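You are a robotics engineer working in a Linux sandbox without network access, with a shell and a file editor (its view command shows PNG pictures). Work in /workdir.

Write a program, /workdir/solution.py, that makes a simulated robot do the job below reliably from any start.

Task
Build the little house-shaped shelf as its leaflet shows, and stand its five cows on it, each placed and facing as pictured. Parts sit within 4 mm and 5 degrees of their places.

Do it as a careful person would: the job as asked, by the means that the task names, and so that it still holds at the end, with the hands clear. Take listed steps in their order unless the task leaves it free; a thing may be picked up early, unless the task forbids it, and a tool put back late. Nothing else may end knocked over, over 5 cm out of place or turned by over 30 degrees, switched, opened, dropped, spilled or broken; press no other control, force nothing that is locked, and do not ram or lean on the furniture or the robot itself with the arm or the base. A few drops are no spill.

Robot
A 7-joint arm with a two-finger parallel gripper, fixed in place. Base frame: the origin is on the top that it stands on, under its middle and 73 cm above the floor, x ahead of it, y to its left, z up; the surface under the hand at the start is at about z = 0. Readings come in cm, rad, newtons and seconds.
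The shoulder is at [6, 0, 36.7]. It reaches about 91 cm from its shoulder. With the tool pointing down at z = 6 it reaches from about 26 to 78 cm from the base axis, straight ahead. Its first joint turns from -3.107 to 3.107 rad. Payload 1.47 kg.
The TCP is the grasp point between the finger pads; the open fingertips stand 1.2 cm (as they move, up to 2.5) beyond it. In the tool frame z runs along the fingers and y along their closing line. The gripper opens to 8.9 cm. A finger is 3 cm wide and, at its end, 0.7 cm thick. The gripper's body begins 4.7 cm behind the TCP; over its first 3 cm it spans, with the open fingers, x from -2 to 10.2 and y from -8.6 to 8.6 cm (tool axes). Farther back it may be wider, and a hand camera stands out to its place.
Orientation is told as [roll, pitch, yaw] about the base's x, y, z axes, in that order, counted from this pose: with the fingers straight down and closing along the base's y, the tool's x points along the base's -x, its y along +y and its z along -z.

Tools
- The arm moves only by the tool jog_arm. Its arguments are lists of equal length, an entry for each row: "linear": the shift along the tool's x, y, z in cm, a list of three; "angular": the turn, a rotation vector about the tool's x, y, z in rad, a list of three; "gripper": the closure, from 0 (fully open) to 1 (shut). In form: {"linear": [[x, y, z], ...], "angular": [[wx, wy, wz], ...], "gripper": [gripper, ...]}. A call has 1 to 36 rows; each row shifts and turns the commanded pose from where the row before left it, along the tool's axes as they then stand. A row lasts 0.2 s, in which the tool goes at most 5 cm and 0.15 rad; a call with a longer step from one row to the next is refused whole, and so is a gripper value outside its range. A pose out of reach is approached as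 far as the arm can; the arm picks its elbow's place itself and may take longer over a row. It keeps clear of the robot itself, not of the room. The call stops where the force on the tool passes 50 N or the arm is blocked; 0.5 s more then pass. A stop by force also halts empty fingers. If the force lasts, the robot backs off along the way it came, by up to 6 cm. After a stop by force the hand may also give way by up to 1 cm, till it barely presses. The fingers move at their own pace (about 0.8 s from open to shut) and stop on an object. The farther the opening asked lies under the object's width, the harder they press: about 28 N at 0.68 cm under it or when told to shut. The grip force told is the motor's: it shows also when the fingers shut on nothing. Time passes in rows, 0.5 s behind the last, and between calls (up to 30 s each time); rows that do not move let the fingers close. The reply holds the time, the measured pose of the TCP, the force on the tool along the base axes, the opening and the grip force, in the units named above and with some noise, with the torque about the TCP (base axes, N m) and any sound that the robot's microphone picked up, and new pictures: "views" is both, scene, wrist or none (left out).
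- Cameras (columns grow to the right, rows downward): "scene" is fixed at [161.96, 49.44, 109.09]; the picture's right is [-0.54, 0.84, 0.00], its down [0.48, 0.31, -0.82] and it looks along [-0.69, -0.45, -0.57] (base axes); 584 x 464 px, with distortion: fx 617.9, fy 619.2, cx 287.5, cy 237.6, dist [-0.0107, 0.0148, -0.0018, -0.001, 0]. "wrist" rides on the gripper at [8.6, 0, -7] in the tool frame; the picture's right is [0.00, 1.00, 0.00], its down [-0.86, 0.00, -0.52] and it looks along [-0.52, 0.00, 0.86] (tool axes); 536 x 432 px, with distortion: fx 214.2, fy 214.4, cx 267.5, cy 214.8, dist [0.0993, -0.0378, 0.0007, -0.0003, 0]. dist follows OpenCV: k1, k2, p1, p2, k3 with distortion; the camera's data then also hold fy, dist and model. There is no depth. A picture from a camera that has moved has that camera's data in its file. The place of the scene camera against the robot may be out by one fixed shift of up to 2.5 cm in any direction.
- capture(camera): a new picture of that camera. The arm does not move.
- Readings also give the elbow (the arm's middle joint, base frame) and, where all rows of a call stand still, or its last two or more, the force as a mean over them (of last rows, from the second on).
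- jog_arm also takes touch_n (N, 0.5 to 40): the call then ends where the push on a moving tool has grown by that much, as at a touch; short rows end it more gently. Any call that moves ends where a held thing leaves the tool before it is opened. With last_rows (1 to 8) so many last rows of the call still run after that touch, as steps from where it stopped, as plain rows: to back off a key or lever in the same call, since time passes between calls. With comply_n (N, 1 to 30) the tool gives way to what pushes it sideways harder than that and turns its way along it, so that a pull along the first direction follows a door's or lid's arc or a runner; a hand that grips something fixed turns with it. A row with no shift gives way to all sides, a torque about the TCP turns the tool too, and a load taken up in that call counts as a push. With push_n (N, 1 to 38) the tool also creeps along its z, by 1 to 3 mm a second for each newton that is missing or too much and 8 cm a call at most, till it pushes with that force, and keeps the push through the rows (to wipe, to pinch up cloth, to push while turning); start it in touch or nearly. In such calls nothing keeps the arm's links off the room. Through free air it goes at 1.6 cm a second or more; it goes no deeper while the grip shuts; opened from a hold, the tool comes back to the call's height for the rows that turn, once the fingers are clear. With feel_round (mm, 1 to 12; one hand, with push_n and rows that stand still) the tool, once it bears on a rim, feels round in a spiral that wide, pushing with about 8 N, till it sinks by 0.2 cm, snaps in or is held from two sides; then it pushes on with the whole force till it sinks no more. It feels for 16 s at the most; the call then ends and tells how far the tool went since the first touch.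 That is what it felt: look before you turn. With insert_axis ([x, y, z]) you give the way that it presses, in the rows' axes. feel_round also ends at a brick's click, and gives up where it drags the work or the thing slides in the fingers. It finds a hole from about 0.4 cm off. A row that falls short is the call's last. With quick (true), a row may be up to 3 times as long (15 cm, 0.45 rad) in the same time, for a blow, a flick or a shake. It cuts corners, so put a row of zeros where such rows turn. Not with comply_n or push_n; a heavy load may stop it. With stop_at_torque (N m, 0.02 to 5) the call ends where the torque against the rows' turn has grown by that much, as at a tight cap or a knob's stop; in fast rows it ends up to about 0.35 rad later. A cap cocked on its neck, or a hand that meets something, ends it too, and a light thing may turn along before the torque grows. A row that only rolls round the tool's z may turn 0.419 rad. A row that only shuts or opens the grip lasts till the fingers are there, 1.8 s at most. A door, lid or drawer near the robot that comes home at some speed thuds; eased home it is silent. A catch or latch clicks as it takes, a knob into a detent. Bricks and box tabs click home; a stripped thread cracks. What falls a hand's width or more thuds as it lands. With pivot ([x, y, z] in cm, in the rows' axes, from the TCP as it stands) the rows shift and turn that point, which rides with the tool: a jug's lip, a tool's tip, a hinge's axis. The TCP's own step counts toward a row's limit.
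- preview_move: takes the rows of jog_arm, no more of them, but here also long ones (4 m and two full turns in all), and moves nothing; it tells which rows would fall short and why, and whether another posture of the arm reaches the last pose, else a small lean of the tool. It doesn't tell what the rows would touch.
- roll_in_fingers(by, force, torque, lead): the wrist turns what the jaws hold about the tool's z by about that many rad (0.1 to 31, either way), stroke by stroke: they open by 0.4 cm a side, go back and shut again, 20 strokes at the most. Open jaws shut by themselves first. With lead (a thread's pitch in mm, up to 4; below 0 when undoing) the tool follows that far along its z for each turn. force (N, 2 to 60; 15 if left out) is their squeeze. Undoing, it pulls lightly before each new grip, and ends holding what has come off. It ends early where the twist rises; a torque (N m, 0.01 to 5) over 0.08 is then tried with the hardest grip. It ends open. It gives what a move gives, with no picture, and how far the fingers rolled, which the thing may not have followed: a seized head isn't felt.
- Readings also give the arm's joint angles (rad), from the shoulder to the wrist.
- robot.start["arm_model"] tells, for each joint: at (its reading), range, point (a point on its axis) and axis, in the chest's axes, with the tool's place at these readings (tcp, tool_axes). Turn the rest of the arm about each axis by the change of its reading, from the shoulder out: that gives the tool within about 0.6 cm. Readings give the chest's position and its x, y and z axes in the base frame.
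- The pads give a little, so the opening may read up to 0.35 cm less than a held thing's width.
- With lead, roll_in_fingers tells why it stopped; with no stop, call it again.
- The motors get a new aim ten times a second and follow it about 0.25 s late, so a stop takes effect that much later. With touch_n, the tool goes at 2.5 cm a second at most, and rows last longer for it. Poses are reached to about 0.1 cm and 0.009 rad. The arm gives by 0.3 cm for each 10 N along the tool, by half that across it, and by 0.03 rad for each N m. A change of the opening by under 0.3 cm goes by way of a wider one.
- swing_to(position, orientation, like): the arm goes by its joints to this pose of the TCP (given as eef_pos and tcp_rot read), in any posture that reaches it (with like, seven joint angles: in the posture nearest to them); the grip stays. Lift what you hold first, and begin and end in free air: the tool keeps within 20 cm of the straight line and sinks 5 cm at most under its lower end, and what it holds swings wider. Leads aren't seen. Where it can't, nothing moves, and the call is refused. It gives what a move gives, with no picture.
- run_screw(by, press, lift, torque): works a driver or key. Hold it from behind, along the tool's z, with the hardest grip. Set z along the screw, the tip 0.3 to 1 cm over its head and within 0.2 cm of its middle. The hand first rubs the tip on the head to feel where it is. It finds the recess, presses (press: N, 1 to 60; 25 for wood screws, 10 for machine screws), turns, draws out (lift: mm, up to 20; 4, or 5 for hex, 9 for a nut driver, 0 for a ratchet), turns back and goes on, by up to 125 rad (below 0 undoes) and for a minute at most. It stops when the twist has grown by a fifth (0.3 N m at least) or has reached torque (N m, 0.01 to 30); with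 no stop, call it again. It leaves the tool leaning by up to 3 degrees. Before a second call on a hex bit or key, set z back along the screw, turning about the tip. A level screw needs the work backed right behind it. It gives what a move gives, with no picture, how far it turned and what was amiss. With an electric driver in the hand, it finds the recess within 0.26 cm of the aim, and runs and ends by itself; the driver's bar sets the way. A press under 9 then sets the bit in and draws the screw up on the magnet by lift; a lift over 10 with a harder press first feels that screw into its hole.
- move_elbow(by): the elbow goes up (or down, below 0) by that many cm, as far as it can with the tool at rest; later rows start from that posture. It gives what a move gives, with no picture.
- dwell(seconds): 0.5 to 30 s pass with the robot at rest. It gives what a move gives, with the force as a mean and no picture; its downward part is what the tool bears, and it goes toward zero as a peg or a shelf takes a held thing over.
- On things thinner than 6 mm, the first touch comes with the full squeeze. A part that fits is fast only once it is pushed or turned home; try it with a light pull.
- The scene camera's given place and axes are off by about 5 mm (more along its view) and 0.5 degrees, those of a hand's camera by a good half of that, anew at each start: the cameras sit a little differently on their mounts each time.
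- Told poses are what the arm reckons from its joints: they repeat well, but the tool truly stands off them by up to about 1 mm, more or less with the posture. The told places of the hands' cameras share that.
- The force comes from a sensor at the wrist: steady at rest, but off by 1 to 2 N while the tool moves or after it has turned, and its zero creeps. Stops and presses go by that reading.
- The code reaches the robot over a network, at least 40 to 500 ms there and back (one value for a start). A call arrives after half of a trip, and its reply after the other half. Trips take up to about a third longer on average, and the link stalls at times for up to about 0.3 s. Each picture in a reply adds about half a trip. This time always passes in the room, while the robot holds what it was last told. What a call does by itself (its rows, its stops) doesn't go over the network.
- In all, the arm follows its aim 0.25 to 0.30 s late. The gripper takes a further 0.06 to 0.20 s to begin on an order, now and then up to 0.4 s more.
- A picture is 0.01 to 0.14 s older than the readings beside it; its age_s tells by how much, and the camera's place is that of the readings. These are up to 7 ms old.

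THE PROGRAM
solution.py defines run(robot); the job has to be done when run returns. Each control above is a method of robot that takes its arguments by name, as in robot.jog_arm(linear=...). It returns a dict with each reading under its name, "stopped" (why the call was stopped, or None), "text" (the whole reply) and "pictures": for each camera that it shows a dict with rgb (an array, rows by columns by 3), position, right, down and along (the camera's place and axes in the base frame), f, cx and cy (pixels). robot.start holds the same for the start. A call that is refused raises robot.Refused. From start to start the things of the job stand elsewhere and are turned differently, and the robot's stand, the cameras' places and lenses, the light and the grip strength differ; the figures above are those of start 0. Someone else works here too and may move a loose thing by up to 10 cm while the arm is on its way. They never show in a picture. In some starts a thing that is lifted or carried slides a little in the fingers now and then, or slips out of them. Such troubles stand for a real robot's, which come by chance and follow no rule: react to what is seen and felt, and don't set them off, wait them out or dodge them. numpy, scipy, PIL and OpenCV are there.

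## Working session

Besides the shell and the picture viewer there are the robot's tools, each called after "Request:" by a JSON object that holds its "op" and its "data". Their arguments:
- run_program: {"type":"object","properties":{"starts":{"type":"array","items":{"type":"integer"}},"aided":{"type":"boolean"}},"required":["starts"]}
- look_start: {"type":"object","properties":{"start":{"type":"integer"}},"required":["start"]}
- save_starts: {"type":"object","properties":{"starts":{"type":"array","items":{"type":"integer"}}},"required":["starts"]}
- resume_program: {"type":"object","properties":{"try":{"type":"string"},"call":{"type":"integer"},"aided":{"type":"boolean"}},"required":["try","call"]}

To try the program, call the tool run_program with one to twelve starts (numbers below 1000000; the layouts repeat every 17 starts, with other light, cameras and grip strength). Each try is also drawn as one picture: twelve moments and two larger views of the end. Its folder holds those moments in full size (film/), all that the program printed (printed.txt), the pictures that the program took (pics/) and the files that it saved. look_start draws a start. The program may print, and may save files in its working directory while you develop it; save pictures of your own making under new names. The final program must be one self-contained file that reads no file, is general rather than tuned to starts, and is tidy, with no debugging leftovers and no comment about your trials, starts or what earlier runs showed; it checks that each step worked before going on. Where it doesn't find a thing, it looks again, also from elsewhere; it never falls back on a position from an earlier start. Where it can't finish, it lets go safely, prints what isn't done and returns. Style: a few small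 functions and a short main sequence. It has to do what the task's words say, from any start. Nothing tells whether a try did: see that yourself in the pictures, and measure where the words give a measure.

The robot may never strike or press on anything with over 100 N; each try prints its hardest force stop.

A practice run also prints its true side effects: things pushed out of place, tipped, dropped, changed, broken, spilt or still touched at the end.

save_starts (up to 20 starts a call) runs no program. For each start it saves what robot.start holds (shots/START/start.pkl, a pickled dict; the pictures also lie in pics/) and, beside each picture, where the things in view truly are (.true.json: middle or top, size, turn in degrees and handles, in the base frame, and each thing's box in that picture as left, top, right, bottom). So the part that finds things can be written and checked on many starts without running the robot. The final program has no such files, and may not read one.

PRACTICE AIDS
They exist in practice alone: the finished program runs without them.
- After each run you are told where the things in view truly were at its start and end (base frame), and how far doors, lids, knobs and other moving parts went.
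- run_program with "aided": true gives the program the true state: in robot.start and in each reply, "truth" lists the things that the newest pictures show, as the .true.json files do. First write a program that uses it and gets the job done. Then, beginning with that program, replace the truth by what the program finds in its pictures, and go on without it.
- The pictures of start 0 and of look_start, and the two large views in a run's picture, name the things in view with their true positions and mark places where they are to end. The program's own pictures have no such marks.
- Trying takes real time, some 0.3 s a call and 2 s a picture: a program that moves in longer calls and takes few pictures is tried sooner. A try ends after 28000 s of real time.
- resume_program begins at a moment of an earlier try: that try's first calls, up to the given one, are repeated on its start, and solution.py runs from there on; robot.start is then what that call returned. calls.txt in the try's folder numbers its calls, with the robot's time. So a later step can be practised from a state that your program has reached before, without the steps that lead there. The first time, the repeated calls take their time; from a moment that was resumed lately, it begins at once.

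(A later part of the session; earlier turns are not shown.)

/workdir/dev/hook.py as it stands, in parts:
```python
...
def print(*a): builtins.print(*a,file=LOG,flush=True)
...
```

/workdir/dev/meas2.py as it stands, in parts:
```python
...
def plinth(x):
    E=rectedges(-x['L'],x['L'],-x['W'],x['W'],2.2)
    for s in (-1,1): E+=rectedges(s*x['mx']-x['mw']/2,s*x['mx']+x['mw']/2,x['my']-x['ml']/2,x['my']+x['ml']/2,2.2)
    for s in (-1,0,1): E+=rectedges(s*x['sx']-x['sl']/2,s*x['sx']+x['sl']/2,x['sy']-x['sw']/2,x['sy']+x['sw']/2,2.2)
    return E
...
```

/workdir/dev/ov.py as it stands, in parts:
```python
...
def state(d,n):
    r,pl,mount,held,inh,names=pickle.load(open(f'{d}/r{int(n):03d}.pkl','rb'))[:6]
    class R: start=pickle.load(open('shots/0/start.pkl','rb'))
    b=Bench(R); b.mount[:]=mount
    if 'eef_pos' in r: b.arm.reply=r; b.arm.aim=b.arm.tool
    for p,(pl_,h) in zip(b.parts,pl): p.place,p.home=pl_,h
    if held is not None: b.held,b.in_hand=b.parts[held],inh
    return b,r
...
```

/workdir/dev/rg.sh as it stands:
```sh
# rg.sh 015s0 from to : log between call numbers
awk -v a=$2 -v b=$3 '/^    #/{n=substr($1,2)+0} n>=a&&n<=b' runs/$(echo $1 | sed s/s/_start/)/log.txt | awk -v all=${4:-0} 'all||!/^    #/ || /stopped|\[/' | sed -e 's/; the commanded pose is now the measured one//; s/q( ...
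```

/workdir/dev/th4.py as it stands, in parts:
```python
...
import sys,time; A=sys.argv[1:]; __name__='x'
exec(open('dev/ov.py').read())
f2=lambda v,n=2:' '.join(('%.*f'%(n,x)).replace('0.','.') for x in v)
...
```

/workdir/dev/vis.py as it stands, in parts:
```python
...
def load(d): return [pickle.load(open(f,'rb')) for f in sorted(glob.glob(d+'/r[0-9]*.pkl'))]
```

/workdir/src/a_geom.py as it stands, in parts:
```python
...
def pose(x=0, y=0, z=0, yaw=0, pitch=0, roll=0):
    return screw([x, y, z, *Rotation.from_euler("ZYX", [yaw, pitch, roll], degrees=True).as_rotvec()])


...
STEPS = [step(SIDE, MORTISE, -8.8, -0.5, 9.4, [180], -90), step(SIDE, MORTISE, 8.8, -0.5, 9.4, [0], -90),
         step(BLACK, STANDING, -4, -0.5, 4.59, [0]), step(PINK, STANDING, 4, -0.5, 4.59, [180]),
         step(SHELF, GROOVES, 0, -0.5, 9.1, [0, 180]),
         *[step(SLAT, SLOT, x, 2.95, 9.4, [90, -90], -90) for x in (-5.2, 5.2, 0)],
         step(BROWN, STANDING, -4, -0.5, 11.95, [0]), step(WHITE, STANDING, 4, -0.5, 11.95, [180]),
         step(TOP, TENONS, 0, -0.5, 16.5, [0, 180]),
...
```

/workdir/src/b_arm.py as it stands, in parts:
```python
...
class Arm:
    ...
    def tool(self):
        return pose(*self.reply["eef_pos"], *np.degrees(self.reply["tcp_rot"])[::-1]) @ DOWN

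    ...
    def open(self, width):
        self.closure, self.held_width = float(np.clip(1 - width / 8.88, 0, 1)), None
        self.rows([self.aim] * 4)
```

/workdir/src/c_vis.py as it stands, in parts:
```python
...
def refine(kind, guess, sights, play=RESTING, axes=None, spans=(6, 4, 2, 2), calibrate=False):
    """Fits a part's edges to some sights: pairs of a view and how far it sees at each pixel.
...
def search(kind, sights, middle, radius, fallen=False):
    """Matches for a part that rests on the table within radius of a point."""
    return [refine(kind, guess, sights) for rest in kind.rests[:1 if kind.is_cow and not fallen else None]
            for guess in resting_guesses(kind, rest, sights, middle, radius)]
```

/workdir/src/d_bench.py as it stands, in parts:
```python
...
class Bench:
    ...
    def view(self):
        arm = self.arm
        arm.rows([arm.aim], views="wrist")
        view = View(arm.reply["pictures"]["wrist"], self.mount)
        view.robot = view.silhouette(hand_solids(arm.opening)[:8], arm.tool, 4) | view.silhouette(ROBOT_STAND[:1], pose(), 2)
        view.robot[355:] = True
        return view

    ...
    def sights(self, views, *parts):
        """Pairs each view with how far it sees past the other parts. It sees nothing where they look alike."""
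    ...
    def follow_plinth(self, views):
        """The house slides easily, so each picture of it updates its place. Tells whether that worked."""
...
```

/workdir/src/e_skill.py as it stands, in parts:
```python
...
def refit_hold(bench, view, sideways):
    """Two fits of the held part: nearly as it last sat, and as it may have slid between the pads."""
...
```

```bash
cd /workdir; awk '/^PLAN/{n++} n==3' runs/018_start27/log.txt | grep -v '^    #' | cut -c1-130 | head -50; for s in 18 26 28 34; do echo == $s; awk '/^PLAN/{p=($2=="side")} p' runs/018_start$s/log.txt | grep -e push -e PLAN -e hold | cut -c1-100 | sed 's/^ *//' | tr '\n' '|' | sed 's/0\././g; s/push#[0-9]* to//g'; echo; done
```

```text
PLAN#72 side board : 6 g6 home
  check#77 side b q0.90 v1.00 c0.55 (0.00 -0.03 -0.01)(0.0 0.0 -0.1)
  find#77 side b True  q0.90 v1.00 (-0.00 0.03 -0.01)(-0.0 -0.0 -0.1) 
  check#81 side b q0.83 v0.86 c0.55 (0.02 -0.03 -0.01)(0.0 0.0 -0.1)
  house#86 q0.00 v0.00 (-0.00 0.00 -0.00)(-0.0 0.0 -0.0)
      TRUE grooved side board (8.4 -0.4 19.9) 0.0 1
  house#89 q0.00 v0.00 (-0.00 0.00 -0.00)(-0.0 0.0 -0.0)
      TRUE grooved side board (8.4 -0.6 12.0) 0.0 0
  house#93 q0.26 v0.10 (-0.00 0.00 -0.00)(-0.0 0.0 -0.0)
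  push#98 to 0.80 at (0.001 -0.072 1.602) TOUCH
      TRUE grooved side board (8.4 -0.6 11.8) 0.0 1
  house#100 q0.51 v0.07 (0.04 -0.01 -0.00)(-0.0 0.0 0.0)
  push#105 to 0.80 at (-0.003 0.071 1.617) TOUCH
      TRUE grooved side board (8.4 -0.4 11.7) 0.0 1
      TRUE grooved side board (-8.8 -0.5 9.4) 0.0 0
  house#107 q0.57 v0.07 (-0.05 0.01 -0.00)(-0.0 0.0 0.1)
  push#109 to 0.80 at (-0.018 -0.093 1.631) TOUCH
      TRUE grooved side board (8.4 -0.6 11.7) 0.0 1
  house#111 q0.57 v0.08 (0.04 -0.00 -0.00)(0.0 0.0 -0.1)
  push#113 to 0.80 at (0.132 0.057 1.630) TOUCH
      TRUE grooved side board (8.5 -0.5 11.8) 0.0 1
  house#115 q0.45 v0.07 (0.03 0.01 -0.00)(0.0 0.0 -0.0)
  push#120 to 0.80 at (-0.197 -0.016 1.625) TOUCH
      TRUE grooved side board (8.3 -0.5 11.7) 0.0 1
  house#122 q0.43 v0.08 (-0.01 -0.02 -0.00)(-0.0 0.0 -0.0)
  push#127 to 0.80 at (0.182 -0.109 1.612) TOUCH
      TRUE grooved side board (8.6 -0.6 11.7) 0.0 1
  house#129 q0.49 v0.07 (0.02 0.01 -0.00)(0.0 0.0 -0.0)
  push#134 to 0.80 at (-0.053 0.129 1.656) TOUCH
      TRUE grooved side board (8.3 -0.4 11.7) 0.0 1
      TRUE grooved side board (-8.8 -0.6 9.4) 0.0 0
  house#136 q0.44 v0.07 (0.00 0.00 -0.00)(-0.0 -0.0 0.0)
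  push#141 to 0.80 at (-0.202 -0.118 1.637) TOUCH
      TRUE grooved side board (8.3 -0.7 11.7) 0.0 1
  house#143 q0.51 v0.08 (-0.04 0.01 -0.00)(0.0 0.0 -0.1)
  push#148 to 0.80 at (0.285 -0.045 1.607) TOUCH
      TRUE grooved side board (8.7 -0.4 11.8) 0.0 1
  house#150 q0.49 v0.08 (0.00 -0.01 -0.00)(-0.0 0.0 0.1)
  push#155 to 0.80 at (-0.320 0.070 1.646) TOUCH
      TRUE grooved side board (8.2 -0.5 11.7) 0.0 1
      TRUE grooved side board (-8.8 -0.5 9.4) 0.0 0
  house#157 q0.49 v0.08 (0.03 0.00 0.00)(0.0 0.0 0.0)
  push#162 to 0.80 at (0.094 -0.211 1.642) TOUCH
      TRUE grooved side board (8.5 -0.7 11.7) 0.0 1
  house#164 q0.46 v0.07 (-0.08 0.00 -0.00)(-0.0 0.0 0.1)
  push#169 to 0.80 at (0.070 0.169 1.641) TOUCH
      TRUE grooved side board (8.4 -0.3 11.7) 0.0 1
  house#171 q0.51 v0.07 (0.01 -0.01 0.00)(0.0 0.0 -0.1)
  push#176 to 0.80 at (-0.426 -0.127 1.636) TOUCH
      TRUE grooved side board (8.0 -0.7 11.7) 0.0 1
== 18
PLAN#23 side board : 6 g0 home|hold#38 q.96/.97 v.47 (-.13 -.02 .14)(.0 .5 -.0)|hold#40 q.99/.99 v.60 (-.05 -.00 .08)(-.0 -1.8 .0)|hold#44 q.98/.98 v.50 (-.08 -.01 .10)(-.0 -.7 .0)| .80 at (-.048 -.027 1.528) TOUCH|hold#51 q.97/.98 v.49 (-.07 -.00 .11)(-.0 -1.0 .0)| .80 at (-.033 .038 1.542) TOUCH|hold#58 q.97/.98 v.49 (-.04 .00 .11)(.0 -1.1 .0)| .80 at (-.044 -.076 1.541) TOUCH|hold#65 q.96/.97 v.49 (-.04 -.01 .13)(-.0 -1.5 .0)| .80 at (.093 .163 1.531) TOUCH| .80 at (-.162 -.044 .838) | -.10 at (-.182 -.048 -.022) |PLAN#81 side board : 5 g0 home|hold#97 q.86/.83 v.54 (.05 -.06 .13)(-.1 .2 -.1)|hold#100 q.83/.83 v.59 (.05 .01 .08)(.0 1.1 .0)|hold#104 q.92/.90 v.50 (.07 -.01 .09)(-.1 .8 -.0)| .80 at (-.064 -.024 1.600) TOUCH|hold#111 q.78/.87 v.48 (.07 -.00 .10)(-.0 1.0 -.0)| .80 at (.033 .017 1.582) TOUCH|hold#118 q.86/.88 v.49 (.06 -.00 .09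)(-.0 1.2 -.0)| .80 at (.037 -.074 1.612) TOUCH|hold#123 q.87/.87 v.49 (.07 -.00 .07)(-.0 1.1 -.0)| .80 at (.170 .029 1.381) TOUCH| .80 at (-.212 .037 1.582) TOUCH| .80 at (.233 -.062 .810) | -.10 at (.217 -.084 .024) TOUCH|
== 26
PLAN#24 side board : 6 g0 home|hold#42 q.95/.95 v.51 (-.06 -.02 .14)(-.0 .1 -.0)|hold#44 q.99/.98 v.55 (-.06 -.00 .11)(-.0 -1.0 .0)|hold#47 q.88/.96 v.45 (-.05 -.00 .13)(.0 -.8 .0)| .80 at (.080 -.012 1.584) TOUCH| .80 at (-.076 -.043 .862) | -.10 at (-.079 -.022 .008) TOUCH|PLAN#63 side board : 5 g0 home| .80 at (-.053 .042 1.628) TOUCH| .80 at (.022 .058 1.633) TOUCH| .80 at (.004 -.050 1.659) TOUCH|hold#108 q.88/.96 v.45 (.03 .01 .03)(.0 .9 .0)| .80 at (.138 .041 .812) | -.10 at (.160 .060 .092) TOUCH|
== 28
PLAN#24 side board : 5 g0 home|hold#47 q.82/.86 v.39 (-.06 -.02 .07)(-.1 -1.8 .0)| .80 at (-.034 .021 .804) | -.10 at (-.053 .014 .028) |PLAN#56 side board : 6 g0 home|hold#75 q.00/.82 v.54 (1.00 -.01 .75)(-.0 -29.9 .0)| .80 at (-.005 -.089 1.937) TOUCH| .80 at (-.074 -.082 1.824) TOUCH| .80 at (.073 -.113 1.944) TOUCH| .80 at (.148 .072 .671) | -.10 at (.173 .098 .381) TOUCH|
== 34
PLAN#23 side board : 5 g2 home|hold#37 q.97/.98 v.54 (-.11 .02 .07)(.0 .2 -.1)| .80 at (-.052 .033 1.356) TOUCH| .80 at (-.028 -.014 .675) | -.10 at (-.061 -.037 .059) TOUCH|PLAN#56 side board : 6 g3 park(57 -23 2)|PLAN#74 side board : 6 g6 home| .80 at (-.067 .023 1.608) TOUCH| .80 at (-.039 .014 1.630) TOUCH| .80 at (-.048 -.102 1.631) TOUCH| .80 at (.097 .044 .750) | -.10 at (.093 .037 .041) TOUCH|
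```

```bash
cd /workdir; cat > dev/th5.py <<'E'
# side/slat tip error for fit variants, judged by where the successful poke was
import sys,re; A=sys.argv[1:]; __name__='x'
exec(open('dev/ov.py').read())
f2=lambda v,n=2:' '.join(('%5.*f'%(n,x)).replace('0.','.') for x in v)
name=A[0]; out=[]
def fit(b,v,inh,give,side,pivot,spans):
    pads=b.arm.tool@pose(z=1.4)
    m=refine(b.held.kind,b.arm.tool@inh,b.sights([v],b.held),(give,side,give,side/8,pivot,side/8),pads,spans)
    return inv(b.arm.tool)@m.place
V={'still':((.01,.08,.03),(.01,.015,.03)),'f/t':((.3,.08,.1),(.01,.015,.03)),'f/f':((.3,.08,.1),(.1,.015,.03)),'.1':((.1,.08,.03),(.1,.015,.03)),'.04':((.04,.08,.03),(.04,.015,.03))}
print(list(V))
for d in A[1:]:
    L=open(d+'/log.txt').read().split('\nPLAN')[1:]
    for blk in L:
        head=blk.split('\n')[0]
        if name not in head or 'home' not in head: continue
        ok=re.search(r'push#(\d+) to 0.80 at \(\S+ \S+ (0\.\d+|1\.0\d+)\)',blk); first=re.search(r'push#(\d+)',blk)
        if not ok: continue
        pics=[int(n) for n in re.findall(r'    #(\d+) jog 1 views',blk) if int(n)<int(first[1])]
        S=[state(d,n) for n in pics]; S=[s for s in S if s[0].held is not None]
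        if len(S)!=3: continue
        end=np.array(re.search(r'    #%s jog.*? t\d+ \((.*?)\)'%ok[1],blk)[1].split(),float)
        for b,r in S: b.arm.rows=lambda *a,**k:None
        vs=[b.view() for b,r in S]; b=S[-1][0]; st,sl=refit_hold(S[0][0],vs[0],.08)
        if sl.quality>st.quality+.08: continue
        b.follow_plinth([vs[-1]]); row=[]
        tip=np.array([-8.8,0,0,1])
        for k,(a,c) in V.items():
            inh=fit(S[0][0],vs[0],S[0][0].in_hand,*a,(3,2,2))
            for (bb,r),v in zip(S[1:],vs[1:]): inh=fit(bb,v,inh,*c,(3,2,2))
            p=(inv(b.plinth.place)@pose(*(end-b.arm.tool[:3,3]))@b.arm.tool@inh@tip)[:2]
            H=np.array([s.homes[0][:2,3] for s in STEPS if name in s.kind.name]); row.append(p-H[norm(H-p,axis=1).argmin()])
            row[-1][0]*=np.sign(p[0]) if name=='side' else 1
        print(d[5:]+':'+first[1],head.split()[-2],' |'.join(f2(x) for x in row)); out.append(row)
out=np.array(out); print('mean',' |'.join(f2(x) for x in out.mean(0))); print('rms ',' |'.join(f2(x) for x in (out**2).mean(0)**.5))
E
python dev/th5.py side runs/016_* runs/017_* runs/018_*
```

```text
['still', 'f/t', 'f/f', '.1', '.04']
016_start17:46 g0  .16  .00 | .05 -.00 | .03 -.00 | .04 -.00 | .05 -.00
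016_start18:48 g0  .32 -.00 | .15 -.03 | .09 -.03 | .10 -.02 | .14 -.01
016_start18:80 g0  .28 -.00 | .01  .00 | .05  .01 | .05  .01 | .17  .00
016_start19:48 g2  .10 -.02 | .04 -.03 | .03 -.03 | .04 -.03 | .08 -.02
016_start19:80 g0 -.02 -.00 |-.08 -.01 |-.12 -.01 |-.11 -.01 |-.09 -.01
016_start20:69 g0  .28  .00 | .14 -.01 | .18 -.01 | .19 -.01 | .20 -.01
016_start20:113 g0  .21  .00 | .05  .01 | .05  .01 | .05  .01 | .07  .01
016_start21:43 g3  .03 -.01 |-.04 -.01 |-.06 -.01 |-.06 -.01 |-.05 -.01
016_start21:130 g0  .21  .01 | .04  .01 | .07  .01 | .07  .01 | .10  .01
016_start22:64 g0  .17  .02 |-.02  .02 |-.02  .02 |-.02  .02 |-.01  .01
016_start22:112 g0  .16  .02 |-.01  .03 |-.01  .03 |-.00  .03 | .00  .02
016_start23:47 g0  .10 -.01 | .01 -.02 | .02 -.02 | .02 -.02 | .03 -.02
016_start23:76 g0  .25 -.06 | .16 -.06 | .17 -.06 | .17 -.06 | .18 -.06
016_start24:51 g0  .02 -.06 |-.06 -.06 |-.07 -.06 |-.07 -.06 |-.09 -.06
016_start24:83 g4  .32  .04 |-.04  .04 |-.06  .04 |-.05  .04 |-.04  .04
016_start25:48 g3  .03 -.00 |-.00 -.00 | .00 -.00 | .00 -.00 | .01 -.00
016_start25:96 g0  .09 -.01 | .04 -.01 |-.01 -.01 |-.01 -.01 | .01 -.01
016_start26:52 g0  .16 -.13 |-.10 -.15 |-.08 -.14 |-.06 -.14 |-.01 -.14
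016_start26:85 g0  .20 -.02 | .00 -.01 | .03 -.01 | .04 -.01 | .06 -.01
017_start18:48 g0  .31  .03 | .07  .01 | .09  .01 | .09  .02 | .20  .03
017_start18:80 g0  .14  .00 |-.03  .01 |-.02  .01 |-.01  .02 | .01  .02
017_start24:52 g0  .08 -.06 |-.06 -.05 |-.07 -.05 |-.07 -.06 |-.07 -.05
017_start25:47 g3  .11 -.05 | .07 -.05 | .05 -.05 | .06 -.05 | .06 -.05
017_start25:96 g0  .11 -.05 | .02 -.05 | .02 -.05 | .02 -.05 | .03 -.05
017_start26:52 g3  .01 -.01 |-.06 -.00 |-.06 -.00 |-.06 -.00 |-.04 -.00
017_start26:84 g0  .15 -.05 | .00 -.03 | .01 -.03 | .01 -.03 | .03 -.04
017_start27:47 g2  .03 -.03 |-.00 -.03 |-.03 -.03 |-.03 -.03 |-.00 -.03
017_start28:52 g0  .07 -.02 |-.01 -.01 |-.07 -.01 |-.07 -.02 |-.03 -.02
017_start28:339 g0  .14 -.00 | .04 -.01 | .03 -.01 | .03 -.01 | .05 -.01
017_start31:46 g0  .21 -.01 | .08 -.01 | .08 -.01 | .08 -.01 | .09 -.01
017_start31:96 g6  .16  .05 | .10  .05 | .08  .05 | .09  .05 | .11  .05
017_start32:43 g0  .11  .06 |-.05  .06 |-.04  .06 |-.04  .06 |-.04  .06
017_start32:90 g0  .14 -.01 | .07 -.03 | .03 -.03 | .03 -.02 | .05 -.02
017_start33:70 g0  .17  .02 | .01  .01 |-.02  .01 |-.02  .01 |-.01  .01
017_start33:118 g0  .16  .04 | .11  .04 | .10  .04 | .10  .04 | .11  .04
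017_start34:46 g2  .13 -.01 | .03 -.02 | .03 -.02 | .05 -.01 | .09 -.01
017_start34:92 g6 -.10  .16 |-.17  .16 |-.19  .16 |-.19  .16 |-.18  .16
018_start18:49 g0  .34  .03 | .15  .01 | .15  .01 | .17  .02 | .21  .03
018_start18:109 g0  .31 -.09 | .13 -.11 | .13 -.11 | .14 -.10 | .15 -.09
018_start24:53 g0  .04 -.00 |-.12  .00 |-.10  .00 |-.10  .00 |-.10  .00
018_start26:52 g0  .25 -.05 | .08 -.07 | .03 -.07 | .04 -.06 | .06 -.06
018_start26:92 g0  .23  .12 | .10  .13 | .11  .13 | .11  .13 | .12  .12
018_start27:49 g2 -.08 -.04 |-.15 -.05 |-.14 -.05 |-.14 -.05 |-.12 -.04
018_start27:98 g6  .38 -.07 | .35 -.07 | .36 -.07 | .36 -.07 | .38 -.07
018_start28:52 g0  .03  .02 |-.09  .03 |-.12  .03 |-.12  .03 |-.08  .02
018_start29:65 g2 -.11  .00 |-.23  .01 |-.26  .01 |-.25  .01 |-.24  .01
018_start29:227 g0  .10  .01 | .05  .01 | .04  .01 | .04  .01 | .07  .01
018_start30:51 g0  .03 -.09 |-.03 -.10 |-.08 -.11 |-.07 -.10 |-.03 -.10
018_start30:83 g0  .12 -.08 | .08 -.08 | .02 -.08 | .03 -.08 | .06 -.08
018_start31:48 g1  .13 -.03 | .06 -.03 | .04 -.03 | .05 -.04 | .11 -.03
018_start31:98 g6  .13  .02 | .06  .02 | .03  .02 | .03  .02 | .05  .02
018_start32:121 g0 -.00 -.03 |-.11 -.04 |-.09 -.04 |-.08 -.03 |-.08 -.03
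018_start34:48 g2  .03 -.05 |-.07 -.06 |-.10 -.06 |-.09 -.06 |-.05 -.05
018_start34:99 g6  .12  .34 | .06  .34 | .05  .34 | .05  .34 | .06  .34
mean  .13 -.00 | .02 -.01 | .01 -.01 | .01 -.00 | .03 -.00
rms   .17  .07 | .10  .07 | .10  .07 | .10  .07 | .11  .07
```

```bash
cd /workdir; grep 'TRUE green plinth' runs/018_start27/log.txt | head -5; sh dev/rg.sh 018s27 44 56 | head -20; rm -f v/a.png; python dev/ov.py v/a.png 018s27:53,86,89,93
```

```text
      TRUE green plinth (39.0 -24.0 1.1) 0.0 0
      TRUE green plinth (38.7 -24.0 1.1) 0.0 0
      TRUE green plinth (38.9 -24.0 1.1) 0.0 0
      TRUE green plinth (40.3 -22.6 1.1) 0.0 0
TRUE side (-8.8 -.4 11.9) .0 1
push#49 to .80 at (.182 -.014 .770) 
#50 jog 9 touch=4 t122 (45.70 -23.87 11.47) F(.0 -.2 .5) w 5.61 27.6  st 9 
push#50 to -.10 at (.140 -.015 .094) TOUCH
TRUE green plinth (38.7 -24.0 1.1) .0 0
TRUE side (-8.8 -.5 9.4) .0 0
house#53 q0.51 v0.14 (.00 .01 -.00)(-.0 -.0 -.1)
verify#53 side  5 q0.95 v0.49 (.18 -.04 .04)(.1 .5 -.7)
PLAN#53 side board : 6 g16 park(61 -19 2)
```

View /workdir/v/a.png

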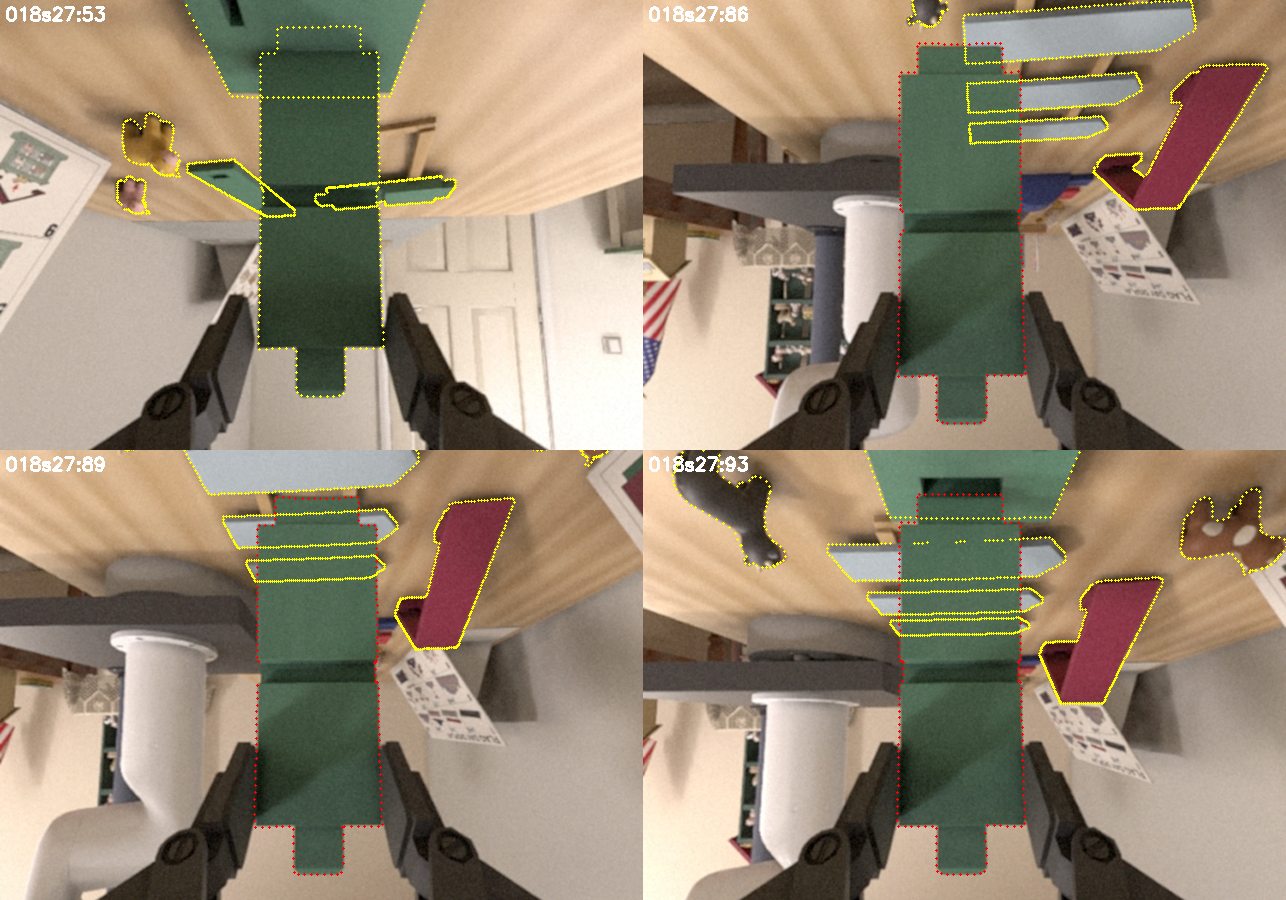

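```bash
cd /workdir; grep -e 'TRUE green plinth' -e 'TRUE sliding' -e ' shelf 4' -e '^PLAN' -e '^Setback' -e 'TRUE.*black' runs/018_start27/log.txt | awk '/PLAN.*shelf/{p=1} p' | cut -c1-110 | uniq | head -70
```

```text
PLAN#393 shelf board : 4 g1 home
      TRUE sliding shelf board (0.1 -2.8 9.1) 0.0 0
      TRUE sliding shelf board (0.0 -0.3 9.1) -1.0 0
  verify#433 shelf 4 q0.64 v0.07 (-0.00 -0.02 0.01)(-0.0 -0.1 -0.6)
PLAN#433 slat : 7 g0 home
      TRUE little black cow (-4.0 -0.6 4.6) 0.0 0
      TRUE little black cow (-4.0 -0.5 4.6) 0.0 0
PLAN#472 slat : 8 g0 home
PLAN#507 slat : 9 g1 home
      TRUE sliding shelf board (0.0 -0.5 9.1) 0.0 0
PLAN#553 brown cow : 12 g4 home
      TRUE green plinth (40.3 -22.6 1.1) 0.0 0
      TRUE sliding shelf board (0.2 -1.1 9.1) -1.0 0
      TRUE little black cow (-3.8 -1.2 4.6) -2.0 0
PLAN#578 brown cow : 12 g18 park(43 -5 2)
      TRUE sliding shelf board (0.1 -1.1 9.1) -1.0 0
      TRUE little black cow (-3.9 -0.9 4.6) -2.0 0
PLAN#596 brown cow : 12 g4 home
PLAN#622 white cow : 13 g4 home
  stock#656 shelf 4 q0.95 v0.14 (-0.00 -0.46 -0.06)(-0.3 -0.1 -0.6)
PLAN#666 straighten
PLAN#677 straighten
PLAN#677 top board : 3 g5 home
      TRUE sliding shelf board (-0.0 -1.1 9.1) -1.0 0
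      TRUE sliding shelf board (0.1 -1.1 9.1) -1.0 0
  stock#715 shelf 4 q0.91 v0.14 (-0.00 -0.47 -0.06)(-0.4 -0.0 -0.5)
PLAN#725 straighten
PLAN#725 yellow cow : 10 g0 home
  stock#753 shelf 4 q0.94 v0.14 (-0.00 -0.43 -0.05)(-0.3 -0.1 -0.7)
PLAN#764 straighten
PLAN#764 roof : 2 g0 home
Setback: the part slipped out of the fingers
  stock#785 shelf 4 q0.92 v0.14 (-0.01 -0.47 -0.04)(-0.2 -0.1 -0.9)
PLAN#805 roof : 2 g0 home
      TRUE sliding shelf board (-0.0 -1.1 9.1) -1.0 0
      TRUE sliding shelf board (0.1 -1.1 9.1) -1.0 0
  stock#844 shelf 4 q0.88 v0.39 (0.00 -0.52 -0.08)(1.3 0.1 -0.0)
```

```bash
cd /workdir; sh dev/rg.sh 018s27 540 580 1 | cut -c1-140
```

```text
#540 jog 1  t1121 (38.59 -29.18 13.43) F(.3 -.7 -.3) w 3.6 27.6   
#541 jog 1  t1122 (38.58 -29.21 13.42) F(.4 -.7 -.4) w 3.6 28.4   
#542 jog 18 touch=4 t1127 (38.57 -29.29 12.29) F(.4 .4 .4) w 3.6 27.9   
push#542 to .80 at (-.006 -.017 .759) 
#543 jog 9 touch=4 t1129 (38.58 -29.29 11.51) F(.3 .4 2.7) w 3.6 27.5   
push#543 to -.10 at (-.007 -.051 -.013) 
#544 jog 4  t1131 (38.58 -29.28 11.37) F(-.3 .1 -.3) w 4.08 .1   
#545 jog 7  t1133 (38.48 -30.22 14.35) F(-.7 -.2 -.3) w 4.08 .0   
#546 jog 5  t1135 (38.54 -30.17 25.36) F(-.1 .1 -.2) w 4.08 .0   
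#547 swi 0  t1138 (37.96 -28.76 24.12) F(-.2 -.3 .0) w 4.08 .1   
#548 swi 0  t1140 (38.72 -26.98 25.35) F(.1 .2 -.2) w 4.08 .0   
#549 jog 1  t1141 (38.69 -26.99 23.44) F(-.0 .1 -.5) w 4.08 .0   
#550 jog 1 V t1142 (38.66 -26.97 23.40) F(.2 -.2 -.6) w 4.08 .1   
TRUE side (-8.8 -.5 9.4) .0 0
TRUE slat (-5.2 3.2 9.3) .0 2
TRUE slat (.0 3.3 9.3) .0 2
TRUE pink cow (3.8 -.4 4.6) 1.0 0
#551 swi 0  t1144 (39.71 -19.99 23.48) F(-.1 .1 -.2) w 4.08 .1   
#552 jog 1  t1145 (39.68 -20.03 21.51) F(.3 -.1 .0) w 4.08 .0   
#553 jog 1 V t1146 (39.69 -20.02 21.50) F(.2 .1 -.2) w 4.08 .0   
verify#553 slat 9 q0.86 v0.57 (-.00 .31 -.01)(-2.2 -.0 -.0)
PLAN#553 brown cow : 12 g4 home
#554 jog 1  t1148 (39.67 -20.07 23.48) F(-.4 -.0 -.4) w 4.08 .2   
#555 jog 4  t1150 (39.67 -20.08 23.48) F(-.3 .4 -.5) w 3.21 .2   
#556 swi 0  t1152 (32.08 -32.10 23.59) F(-.1 .2 -.1) w 3.21 .0   
#557 swi 0  t1154 (25.29 -39.01 23.88) F(-.5 -.0 -.2) w 3.21 .1   
#558 jog 7  t1156 (25.30 -38.95 8.94) F(-.2 -.3 -.1) w 3.21 .2   
#559 jog 1 V t1158 (25.29 -38.92 8.92) F(-.2 -.0 -.3) w 3.21 .1   
check#559 brown  q0.52 v1.00 c0.00 (-.02 .05 -.00)(.0 .0 5.1)
find#559 brown  True  q0.52 v1.00 (.02 -.05 -.00)(-.0 .0 5.1) 
#560 jog 2  t1160 (25.24 -39.02 8.92) F(-.3 -.1 .1) w 3.21 .1   
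#561 jog 13 touch=6 t1163 (25.19 -39.03 3.98) F(.3 .3 -.2) w 3.21 .0   
#562 jog 4  t1165 (25.19 -39.02 4.00) F(.2 .3 -.2) w 2.07 28.0   
#563 jog 6  t1167 (25.17 -38.96 7.00) F(-.0 .7 -.6) w 2.07 27.6   
#564 jog 9  t1170 (25.18 -38.94 28.04) F(.1 .6 -.5) w 2.07 27.9   
#565 swi 0  t1172 (37.66 -32.87 24.89) F(.5 .3 -.5) w 2.07 27.8   
#566 swi 0  t1174 (43.93 -23.18 27.11) F(.3 .4 -.4) w 2.07 28.4   
#567 jog 1 V t1175 (43.94 -23.17 27.09) F(.2 .5 -.4) w 2.07 27.9   
TRUE brown cow (-4.0 -.8 25.5) -2.0 13
#568 jog 1  t1177 (43.94 -23.17 27.09) F(.3 .6 -.4) w 2.07 28.4   
#569 jog 9  t1180 (43.93 -23.13 15.06) F(1.0 -.3 -.7) w 2.07 27.5   
#570 jog 1 touch=10 t1181 (43.96 -23.16 14.65) F(.2 .2 -.4) w 2.07 28.1   
#571 jog 12 touch=4 t1184 (43.95 -23.15 13.71) F(-.1 -.0 .8) w 2.07 28.3  st 12 
push#571 to -.10 at (-.015 .026 .119) TOUCH
#572 jog 4  t1186 (43.95 -23.15 13.71) F(.1 -.2 .1) w 2.55 .1   
#573 jog 9  t1188 (43.95 -23.16 18.14) F(.1 .3 .2) w 2.55 .0   
#574 jog 2  t1191 (43.92 -23.16 23.19) F(-.3 -.2 .1) w 2.55 .0   
#575 swi 0  t1195 (42.94 -23.47 25.99) F(-.1 .1 .1) w 2.55 .1   
#576 jog 1 V t1196 (42.94 -23.48 26.00) F(-.1 -.1 .0) w 2.55 .0   
TRUE green plinth (40.3 -22.6 1.1) .0 0
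TRUE side (8.8 .2 9.4) .0 0
TRUE side (-8.7 -1.2 9.4) .0 0
TRUE slat (-5.3 2.1 9.3) .0 2
TRUE slat (5.0 3.1 9.3) .0 2
TRUE slat (-.3 3.2 9.3) .0 2
TRUE shelf (.2 -1.1 9.1) -1.0 0
TRUE black cow (-3.8 -1.2 4.6) -2.0 0
TRUE pink cow (3.9 -.5 4.6) 2.0 0
TRUE brown cow (-3.8 -1.4 12.0) -1.0 0
#577 swi 0  t1198 (40.94 -16.80 24.11) F(-.3 .5 -.1) w 2.55 .0   
#578 jog 1 V t1199 (40.94 -16.80 24.10) F(-.3 .5 -.0) w 2.55 .1   
house#578 q0.79 v0.78 (-1.26 -1.51 .02)(.1 -.0 4.9)
verify#578 brown 12 q0.78 v0.95 (.00 -.54 -.01)(.1 .9 -1.1)
PLAN#578 brown cow : 12 g18 park(43 -5 2)
#579 jog 4  t1204 (40.94 -16.80 24.10) F(-.4 .4 .1) w 3.15 .1   
#580 swi 0  t1206 (43.79 -18.52 22.97) F(.1 -.1 .1) w 3.15 .0   
```

```bash
cd /workdir; grep -e '#56[4-9] ' -e '#57[0-8] ' runs/018_start27/log.txt | grep -o -e '#[0-9]* [a-z]* [0-9]*' -e 't[0-9]* ([^)]*)' -e 'q([^)]*)' | paste - - - | head -20; rm -f v/a.png; python dev/ov.py v/a.png 018s27:553,567,576,578
```

```text
#564 jog 9	t1170 (25.18 -38.94 28.04)	q(-1.3 0.3 0.2 1.8 -0.0 1.5 -3.0)
#565 swi 0	t1172 (37.66 -32.87 24.89)	q(-1.1 0.0 0.3 2.2 0.0 0.9 -1.8)
#566 swi 0	t1174 (43.93 -23.18 27.11)	q(-0.5 -0.2 0.0 2.7 0.1 0.2 -0.6)
#567 jog 1	t1175 (43.94 -23.17 27.09)	q(-0.5 -0.2 0.0 2.7 0.1 0.2 -0.6)
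#568 jog 1	t1177 (43.94 -23.17 27.09)	q(-0.5 -0.2 0.0 2.7 0.1 0.2 -0.6)
#569 jog 9	t1180 (43.93 -23.13 15.06)	q(0.1 0.2 -0.5 2.4 2.1 0.0 -2.4)
#570 jog 1	t1181 (43.96 -23.16 14.65)	q(0.1 0.3 -0.5 2.4 2.1 0.0 -2.4)
#571 jog 12	t1184 (43.95 -23.15 13.71)	q(0.1 0.3 -0.5 2.4 2.2 0.1 -2.5)
#571 to 	t (-0.015 0.026 0.119)	#572 jog 4
t1186 (43.95 -23.15 13.71)	q(0.1 0.3 -0.5 2.4 2.2 0.1 -2.5)	#573 jog 9
t1188 (43.95 -23.16 18.14)	q(0.0 0.1 -0.3 2.5 1.7 -0.1 -2.0)	#574 jog 2
t1191 (43.92 -23.16 23.19)	q(1.4 0.4 -1.8 2.6 1.3 0.3 -1.5)	#575 swi 0
t1195 (42.94 -23.47 25.99)	q(-0.3 -0.0 -0.3 2.3 -0.0 0.9 -1.7)	#576 jog 1
t1196 (42.94 -23.48 26.00)	q(-0.3 -0.0 -0.3 2.3 -0.0 0.9 -1.7)	#577 swi 0
t1198 (40.94 -16.80 24.11)	q(-0.3 -0.3 -0.0 2.7 -0.9 0.6 -1.5)	#578 jog 1
t1199 (40.94 -16.80 24.10)	q(-0.3 -0.3 -0.0 2.7 -0.9 0.6 -1.5)	#578 brown 12
#578 brown 		
```

View /workdir/v/a.png

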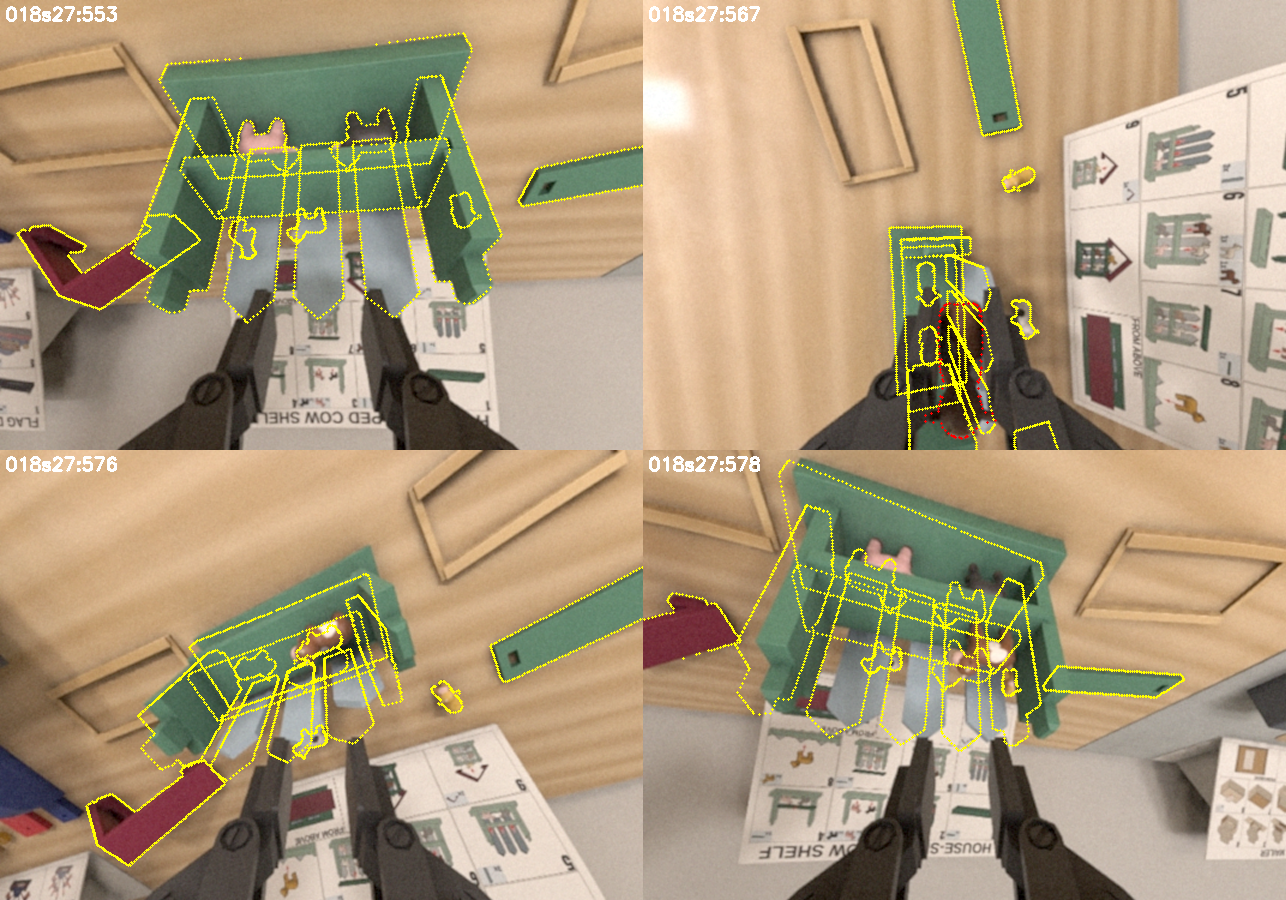

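```bash
cd /workdir; cat > dev/jq.py <<'E'
import sys,re,numpy as np
for d in sys.argv[1:]:
    prev=None; plan=''; out=[]; low={}
    for l in open(d+'/log.txt'):
        if l.startswith('PLAN'): plan=l.split()[0][4:]+l.split()[1][:5]
        m=re.match(r'    #(\d+) (\w+) (\d+).*? t\d+ \((.*?)\).*? q\((.*?)\)',l)
        if m:
            q=np.array(m[5].split(),float); p=np.array(m[4].split(),float)
            if m[2]=='jog' and prev is not None:
                if abs(q-prev[0])[:6].max()>.45+.03*np.linalg.norm(p-prev[1]): out.append('#%s n%s dq%.1f q6 %.1f>%.1f'%(m[1],m[3],abs(q-prev[0])[:6].max(),prev[0][5],q[5]))
                if q[5]<.35: low[plan]=min(low.get(plan,9),q[5])
            prev=q,p
    print(d[5:],'; '.join(out[:8]),'||',' '.join('%s:%.1f'%x for x in low.items())[:150])
E
python dev/jq.py runs/016_* runs/018_*; python - <<'E'
import pickle
s=pickle.load(open('/workdir/shots/0/start.pkl','rb')); print(s['arm_model']['range'])
E
```

```text
016_start17 #118 n11 dq1.3 q6 0.3>0.1; #124 n6 dq1.2 q6 0.2>0.2; #309 n7 dq1.7 q6 0.8>0.5; #316 n6 dq1.1 q6 0.5>1.1; #391 n7 dq0.9 q6 0.2>0.1 || #104black:0.1 #158shelf:-0.2 #255slat:-0.2 #274slat:0.1 #303slat:-0.0 #326slat:0.2 #356brown:0.0 #374brown:0.1 #490top:0.3 #517top:0.3 #543top:0.3 #56
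016_start18 #101 n11 dq1.4 q6 0.2>0.2; #107 n6 dq1.5 q6 0.2>0.1; #149 n7 dq1.9 q6 0.6>0.1 || #84black:0.1 #144shelf:0.0 #219shelf:0.1 #239shelf:0.2
016_start19 #118 n12 dq1.1 q6 0.3>-0.6; #124 n6 dq0.9 q6 -0.5>0.2; #307 n6 dq1.4 q6 1.2>1.0; #445 n7 dq1.0 q6 0.2>0.0 || #84black:0.3 #101black:-0.7 #203shelf:0.1 #339slat:-0.1 #362slat:0.1 #407brown:-0.0 #426brown:0.0 #507top:0.1
016_start20 #335 n8 dq0.6 q6 -0.0>0.1; #485 n30 dq1.1 q6 0.4>0.0; #533 n7 dq1.6 q6 0.5>0.1 || #23side:0.2 #117black:-0.5 #188shelf:0.1 #324slat:-0.0 #472brown:0.0 #490brown:-0.2 #518white:0.1 #537white:0.0
016_start21  || #71side:0.1 #87side:0.3 #134black:-0.4 #191shelf:-0.2 #572brown:-0.2
016_start22  || #116black:-0.5 #171shelf:-0.3 #268slat:0.2
016_start23 #113 n13 dq1.9 q6 0.2>0.3; #119 n6 dq1.8 q6 0.2>0.0; #173 n7 dq1.2 q6 0.6>-0.5; #584 n7 dq1.3 q6 0.1>0.1; #590 n3 dq0.9 q6 0.1>0.0 || #80black:0.3 #96black:0.0 #126pink:0.3 #169shelf:-0.6 #548brown:0.3 #567brown:0.0 #798roof:0.2
016_start24 #350 n7 dq1.0 q6 0.6>0.5; #389 n7 dq1.0 q6 0.6>0.4; #418 n6 dq0.9 q6 0.6>0.4; #447 n7 dq1.1 q6 0.5>0.5; #476 n6 dq0.9 q6 0.6>0.4; #504 n6 dq0.9 q6 0.6>0.4; #532 n6 dq0.9 q6 0.6>0.4; #560 n6 dq0.9 q6 0.6>0.4 || #55side:0.2 #151shelf:0.3 #185slat:0.2 #347slat:-0.3 #386slat:-0.3 #414slat:-0.3 #443slat:-0.2 #472slat:-0.3 #500slat:-0.3 #528slat:-0.2 #556slat:-0.3
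016_start25 #116 n11 dq1.9 q6 0.1>0.2; #122 n6 dq2.0 q6 0.2>0.0 || #100black:-0.4 #127pink:0.1 #154shelf:-0.2 #206shelf:0.0 #290shelf:0.2 #318shelf:0.2
016_start26  || #56side:0.2 #89black:0.3 #141pink:0.1 #158pink:0.3 #211shelf:-0.2
018_start18 #160 n11 dq1.0 q6 0.2>-0.6; #165 n6 dq0.9 q6 -0.5>0.3; #209 n6 dq1.9 q6 0.5>0.0; #410 n7 dq1.2 q6 0.2>0.0; #414 n10 dq0.6 q6 0.0>0.0 || #143black:-0.6 #204shelf:0.0 #389brown:0.0 #419white:0.1 #468white:0.1 #507white:0.1 #546white:0.1 #585white:0.1 #613white:0.1 #651white:0.1 #690white
018_start24 #109 n6 dq0.7 q6 1.4>1.4; #165 n30 dq0.9 q6 0.2>0.8; #534 n30 dq0.7 q6 -0.6>0.1; #603 n7 dq1.5 q6 0.2>0.0; #607 n10 dq0.6 q6 0.0>-0.0; #608 n3 dq0.9 q6 -0.0>0.1; #661 n2 dq0.8 q6 -0.2>0.2; #671 n30 dq0.8 q6 0.3>0.4 || #64side:0.2 #154shelf:-0.2 #176shelf:-0.2 #284slat:0.0 #326slat:0.0 #381brown:-0.0 #398brown:0.2 #460brown:0.1 #522brown:-1.4 #539brown:0.2 #572white:
018_start26  || #63side:0.2 #114black:0.3 #169pink:0.2 #188pink:0.3 #214shelf:-0.1 #310slat:0.2 #351slat:0.2 #406brown:0.3 #454white:-0.2 #524yello:0.0 #570roof:0.2
018_start27 #191 n7 dq2.6 q6 0.8>0.4; #197 n7 dq1.3 q6 0.4>0.9; #201 n11 dq2.2 q6 0.0>0.2; #206 n6 dq2.2 q6 0.2>0.0; #512 n8 dq1.2 q6 1.4>1.2; #569 n9 dq2.0 q6 0.2>0.0; #574 n2 dq1.5 q6 -0.1>0.3; #582 n2 dq0.6 q6 0.0>0.0 || #186black:0.0 #263pink:0.0 #342pink:0.2 #361pink:-0.4 #393shelf:0.0 #553brown:-0.1 #578brown:0.0 #596brown:0.0 #622white:0.3 #677top:0.3 #764roof:0.3 
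018_start28  || #56side:0.2 #140pink:0.1 #169shelf:-0.2 #276shelf:0.3
018_start29 #131 n36 dq0.8 q6 0.6>0.2 || #21side:0.3 #122side:0.1 #231black:-0.4 #258black:-0.2 #277black:-0.3 #353shelf:0.2 #515brown:-0.1 #538brown:-0.2 #556brown:-0.1 #581white:0.3 #675top
018_start30 #106 n30 dq1.0 q6 -0.1>-0.5; #109 n11 dq1.2 q6 -0.4>0.1; #124 n3 dq0.8 q6 0.1>0.3 || #92black:-0.5 #123pink:-0.4 #152shelf:0.2
018_start31 #120 n5 dq1.2 q6 0.6>0.2; #145 n12 dq1.8 q6 0.2>0.2; #150 n6 dq1.8 q6 0.2>0.1; #292 n9 dq1.2 q6 1.6>1.6; #399 n8 dq1.1 q6 0.4>0.9; #405 n7 dq1.3 q6 0.2>-0.0; #409 n9 dq0.7 q6 0.0>-0.0; #410 n3 dq0.7 q6 -0.0>0.1 || #23side:0.2 #106black:0.2 #124black:0.1 #156pink:0.2 #188shelf:-0.1 #325slat:-0.1 #387brown:-0.0 #414white:-0.0 #432white:0.2
018_start32  || #125black:-0.2 #174pink:-0.4 #232shelf:0.3 #402brown:-0.0 #514top:0.3
018_start34 #308 n8 dq1.7 q6 0.9>0.6; #397 n7 dq0.9 q6 0.2>0.1; #589 n8 dq1.7 q6 0.5>1.0; #595 n5 dq0.9 q6 1.0>0.9; #596 n30 dq1.1 q6 0.9>0.6; #597 n30 dq1.4 q6 0.6>0.5; #598 n30 dq1.2 q6 0.5>0.5; #599 n30 dq0.8 q6 0.5>0.4 || #124black:-0.4 #155pink:0.3 #186shelf:-0.2 #222slat:0.3 #262slat:0.3 #303slat:-0.0 #325slat:0.2 #361brown:0.0 #380brown:0.1 #406white:0.2 #454top:0.3 
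[[-3.05433, 3.05433], [-2.02458, 2.05949], [-3.05433, 3.05433], [-0.05236, 3.15905], [-3.05433, 3.05433], [-1.65806, 3.10669], [-3.05433, 3.05433]]
```

```bash
cd /workdir; for s in 18 24 26 27 29 31 32 34; do echo "== $s"; grep -e 'TRUE pointed' -e '^PLAN' -e 'verify.*slat' runs/018_start$s/log.txt | awk '/PLAN.*slat/{p=1} p' | grep -v -e ' 1[0-9]\.[0-9])' -e ' 2[0-9]\.[0-9])'| python -c "
import sys,re
last={}; o=[]
for l in sys.stdin:
    w=l.split()
    if 'PLAN' in l: o.append('|'+w[1][:3]+(w[-2] if w[1]=='slat' else ''))
    elif 'verify' in l: o.append('v'+re.search(r'\)\((\S+)',l)[1])
    else:
        x,y,z=map(float,re.search(r'\((.*)\)',l)[1].split()); k='LMR'[round(x/5.2)+1]; t=int(w[-1])*(1 if y>2.95 else -1)
        if last.get(k,0)!=t: o.append(k+'%+d'%t); last[k]=t
print(' '.join(o)[:600])"; done
```

```text
== 18
|slag0 v0.2 |slag0 R-2 v2.1 |slag0 M-2 v1.9 |bro |bro |whi |str |str |whi R+0 M+0 |str |whi |str |whi |str |whi |whi |str |whi |str |whi |str |whi |str |whi |whi |whi
== 24
|slag1 L-2 v2.1 |sla-56 |slag0 v-0.1 |sla-62 |slag0 v0.3 |bro |bro |str |bro L+0 |bro |bro |bro |bro |whi |whi |top |yel |yel |str |yel |roo
== 26
|slag1 v-0.2 |sla-59 |slag1 v-0.1 |sla-59 |slag1 v0.1 |bro |bro |whi |top |yel |str |roo
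== 27
|slag0 L+2 v-1.6 |slag0 v0.1 |slag1 M+2 v-2.2 |bro L-2 R+2 |bro R-2 |bro L+0 |whi |str |str |top R+0 M+0 |str |yel M+1 M+0 |str |roo |roo
== 29
|slag2 L-1 v1.8 |slag0 R-2 v2.3 |slag0 M+2 v-2.1 |bro |bro |bro L+0 |whi |whi |str |str |top M+0 R+0 |top |yel |str |roo
== 31
|slag0 L+1 L+0 v0.5 |slag1 R-2 v2.1 |sla-22 |slag0 M-1 v1.1 |bro M+0 |whi |whi |str |top R+0 |yel |str |roo
== 32
|sla-13 |slag3 L-2 v2.9 |slag0 R-2 v2.3 |slag2 v0.1 |bro |whi |whi R+0 |str |top L+0 |top |str |yel |roo
== 34
|slag0 v-0.0 |slag1 R-2 v1.9 |sla-24 |slag0 M-1 v1.7 |bro |bro M+0 |whi |str |top |str |top R+0 |yel |str |yel |yel |str |roo |roo
```

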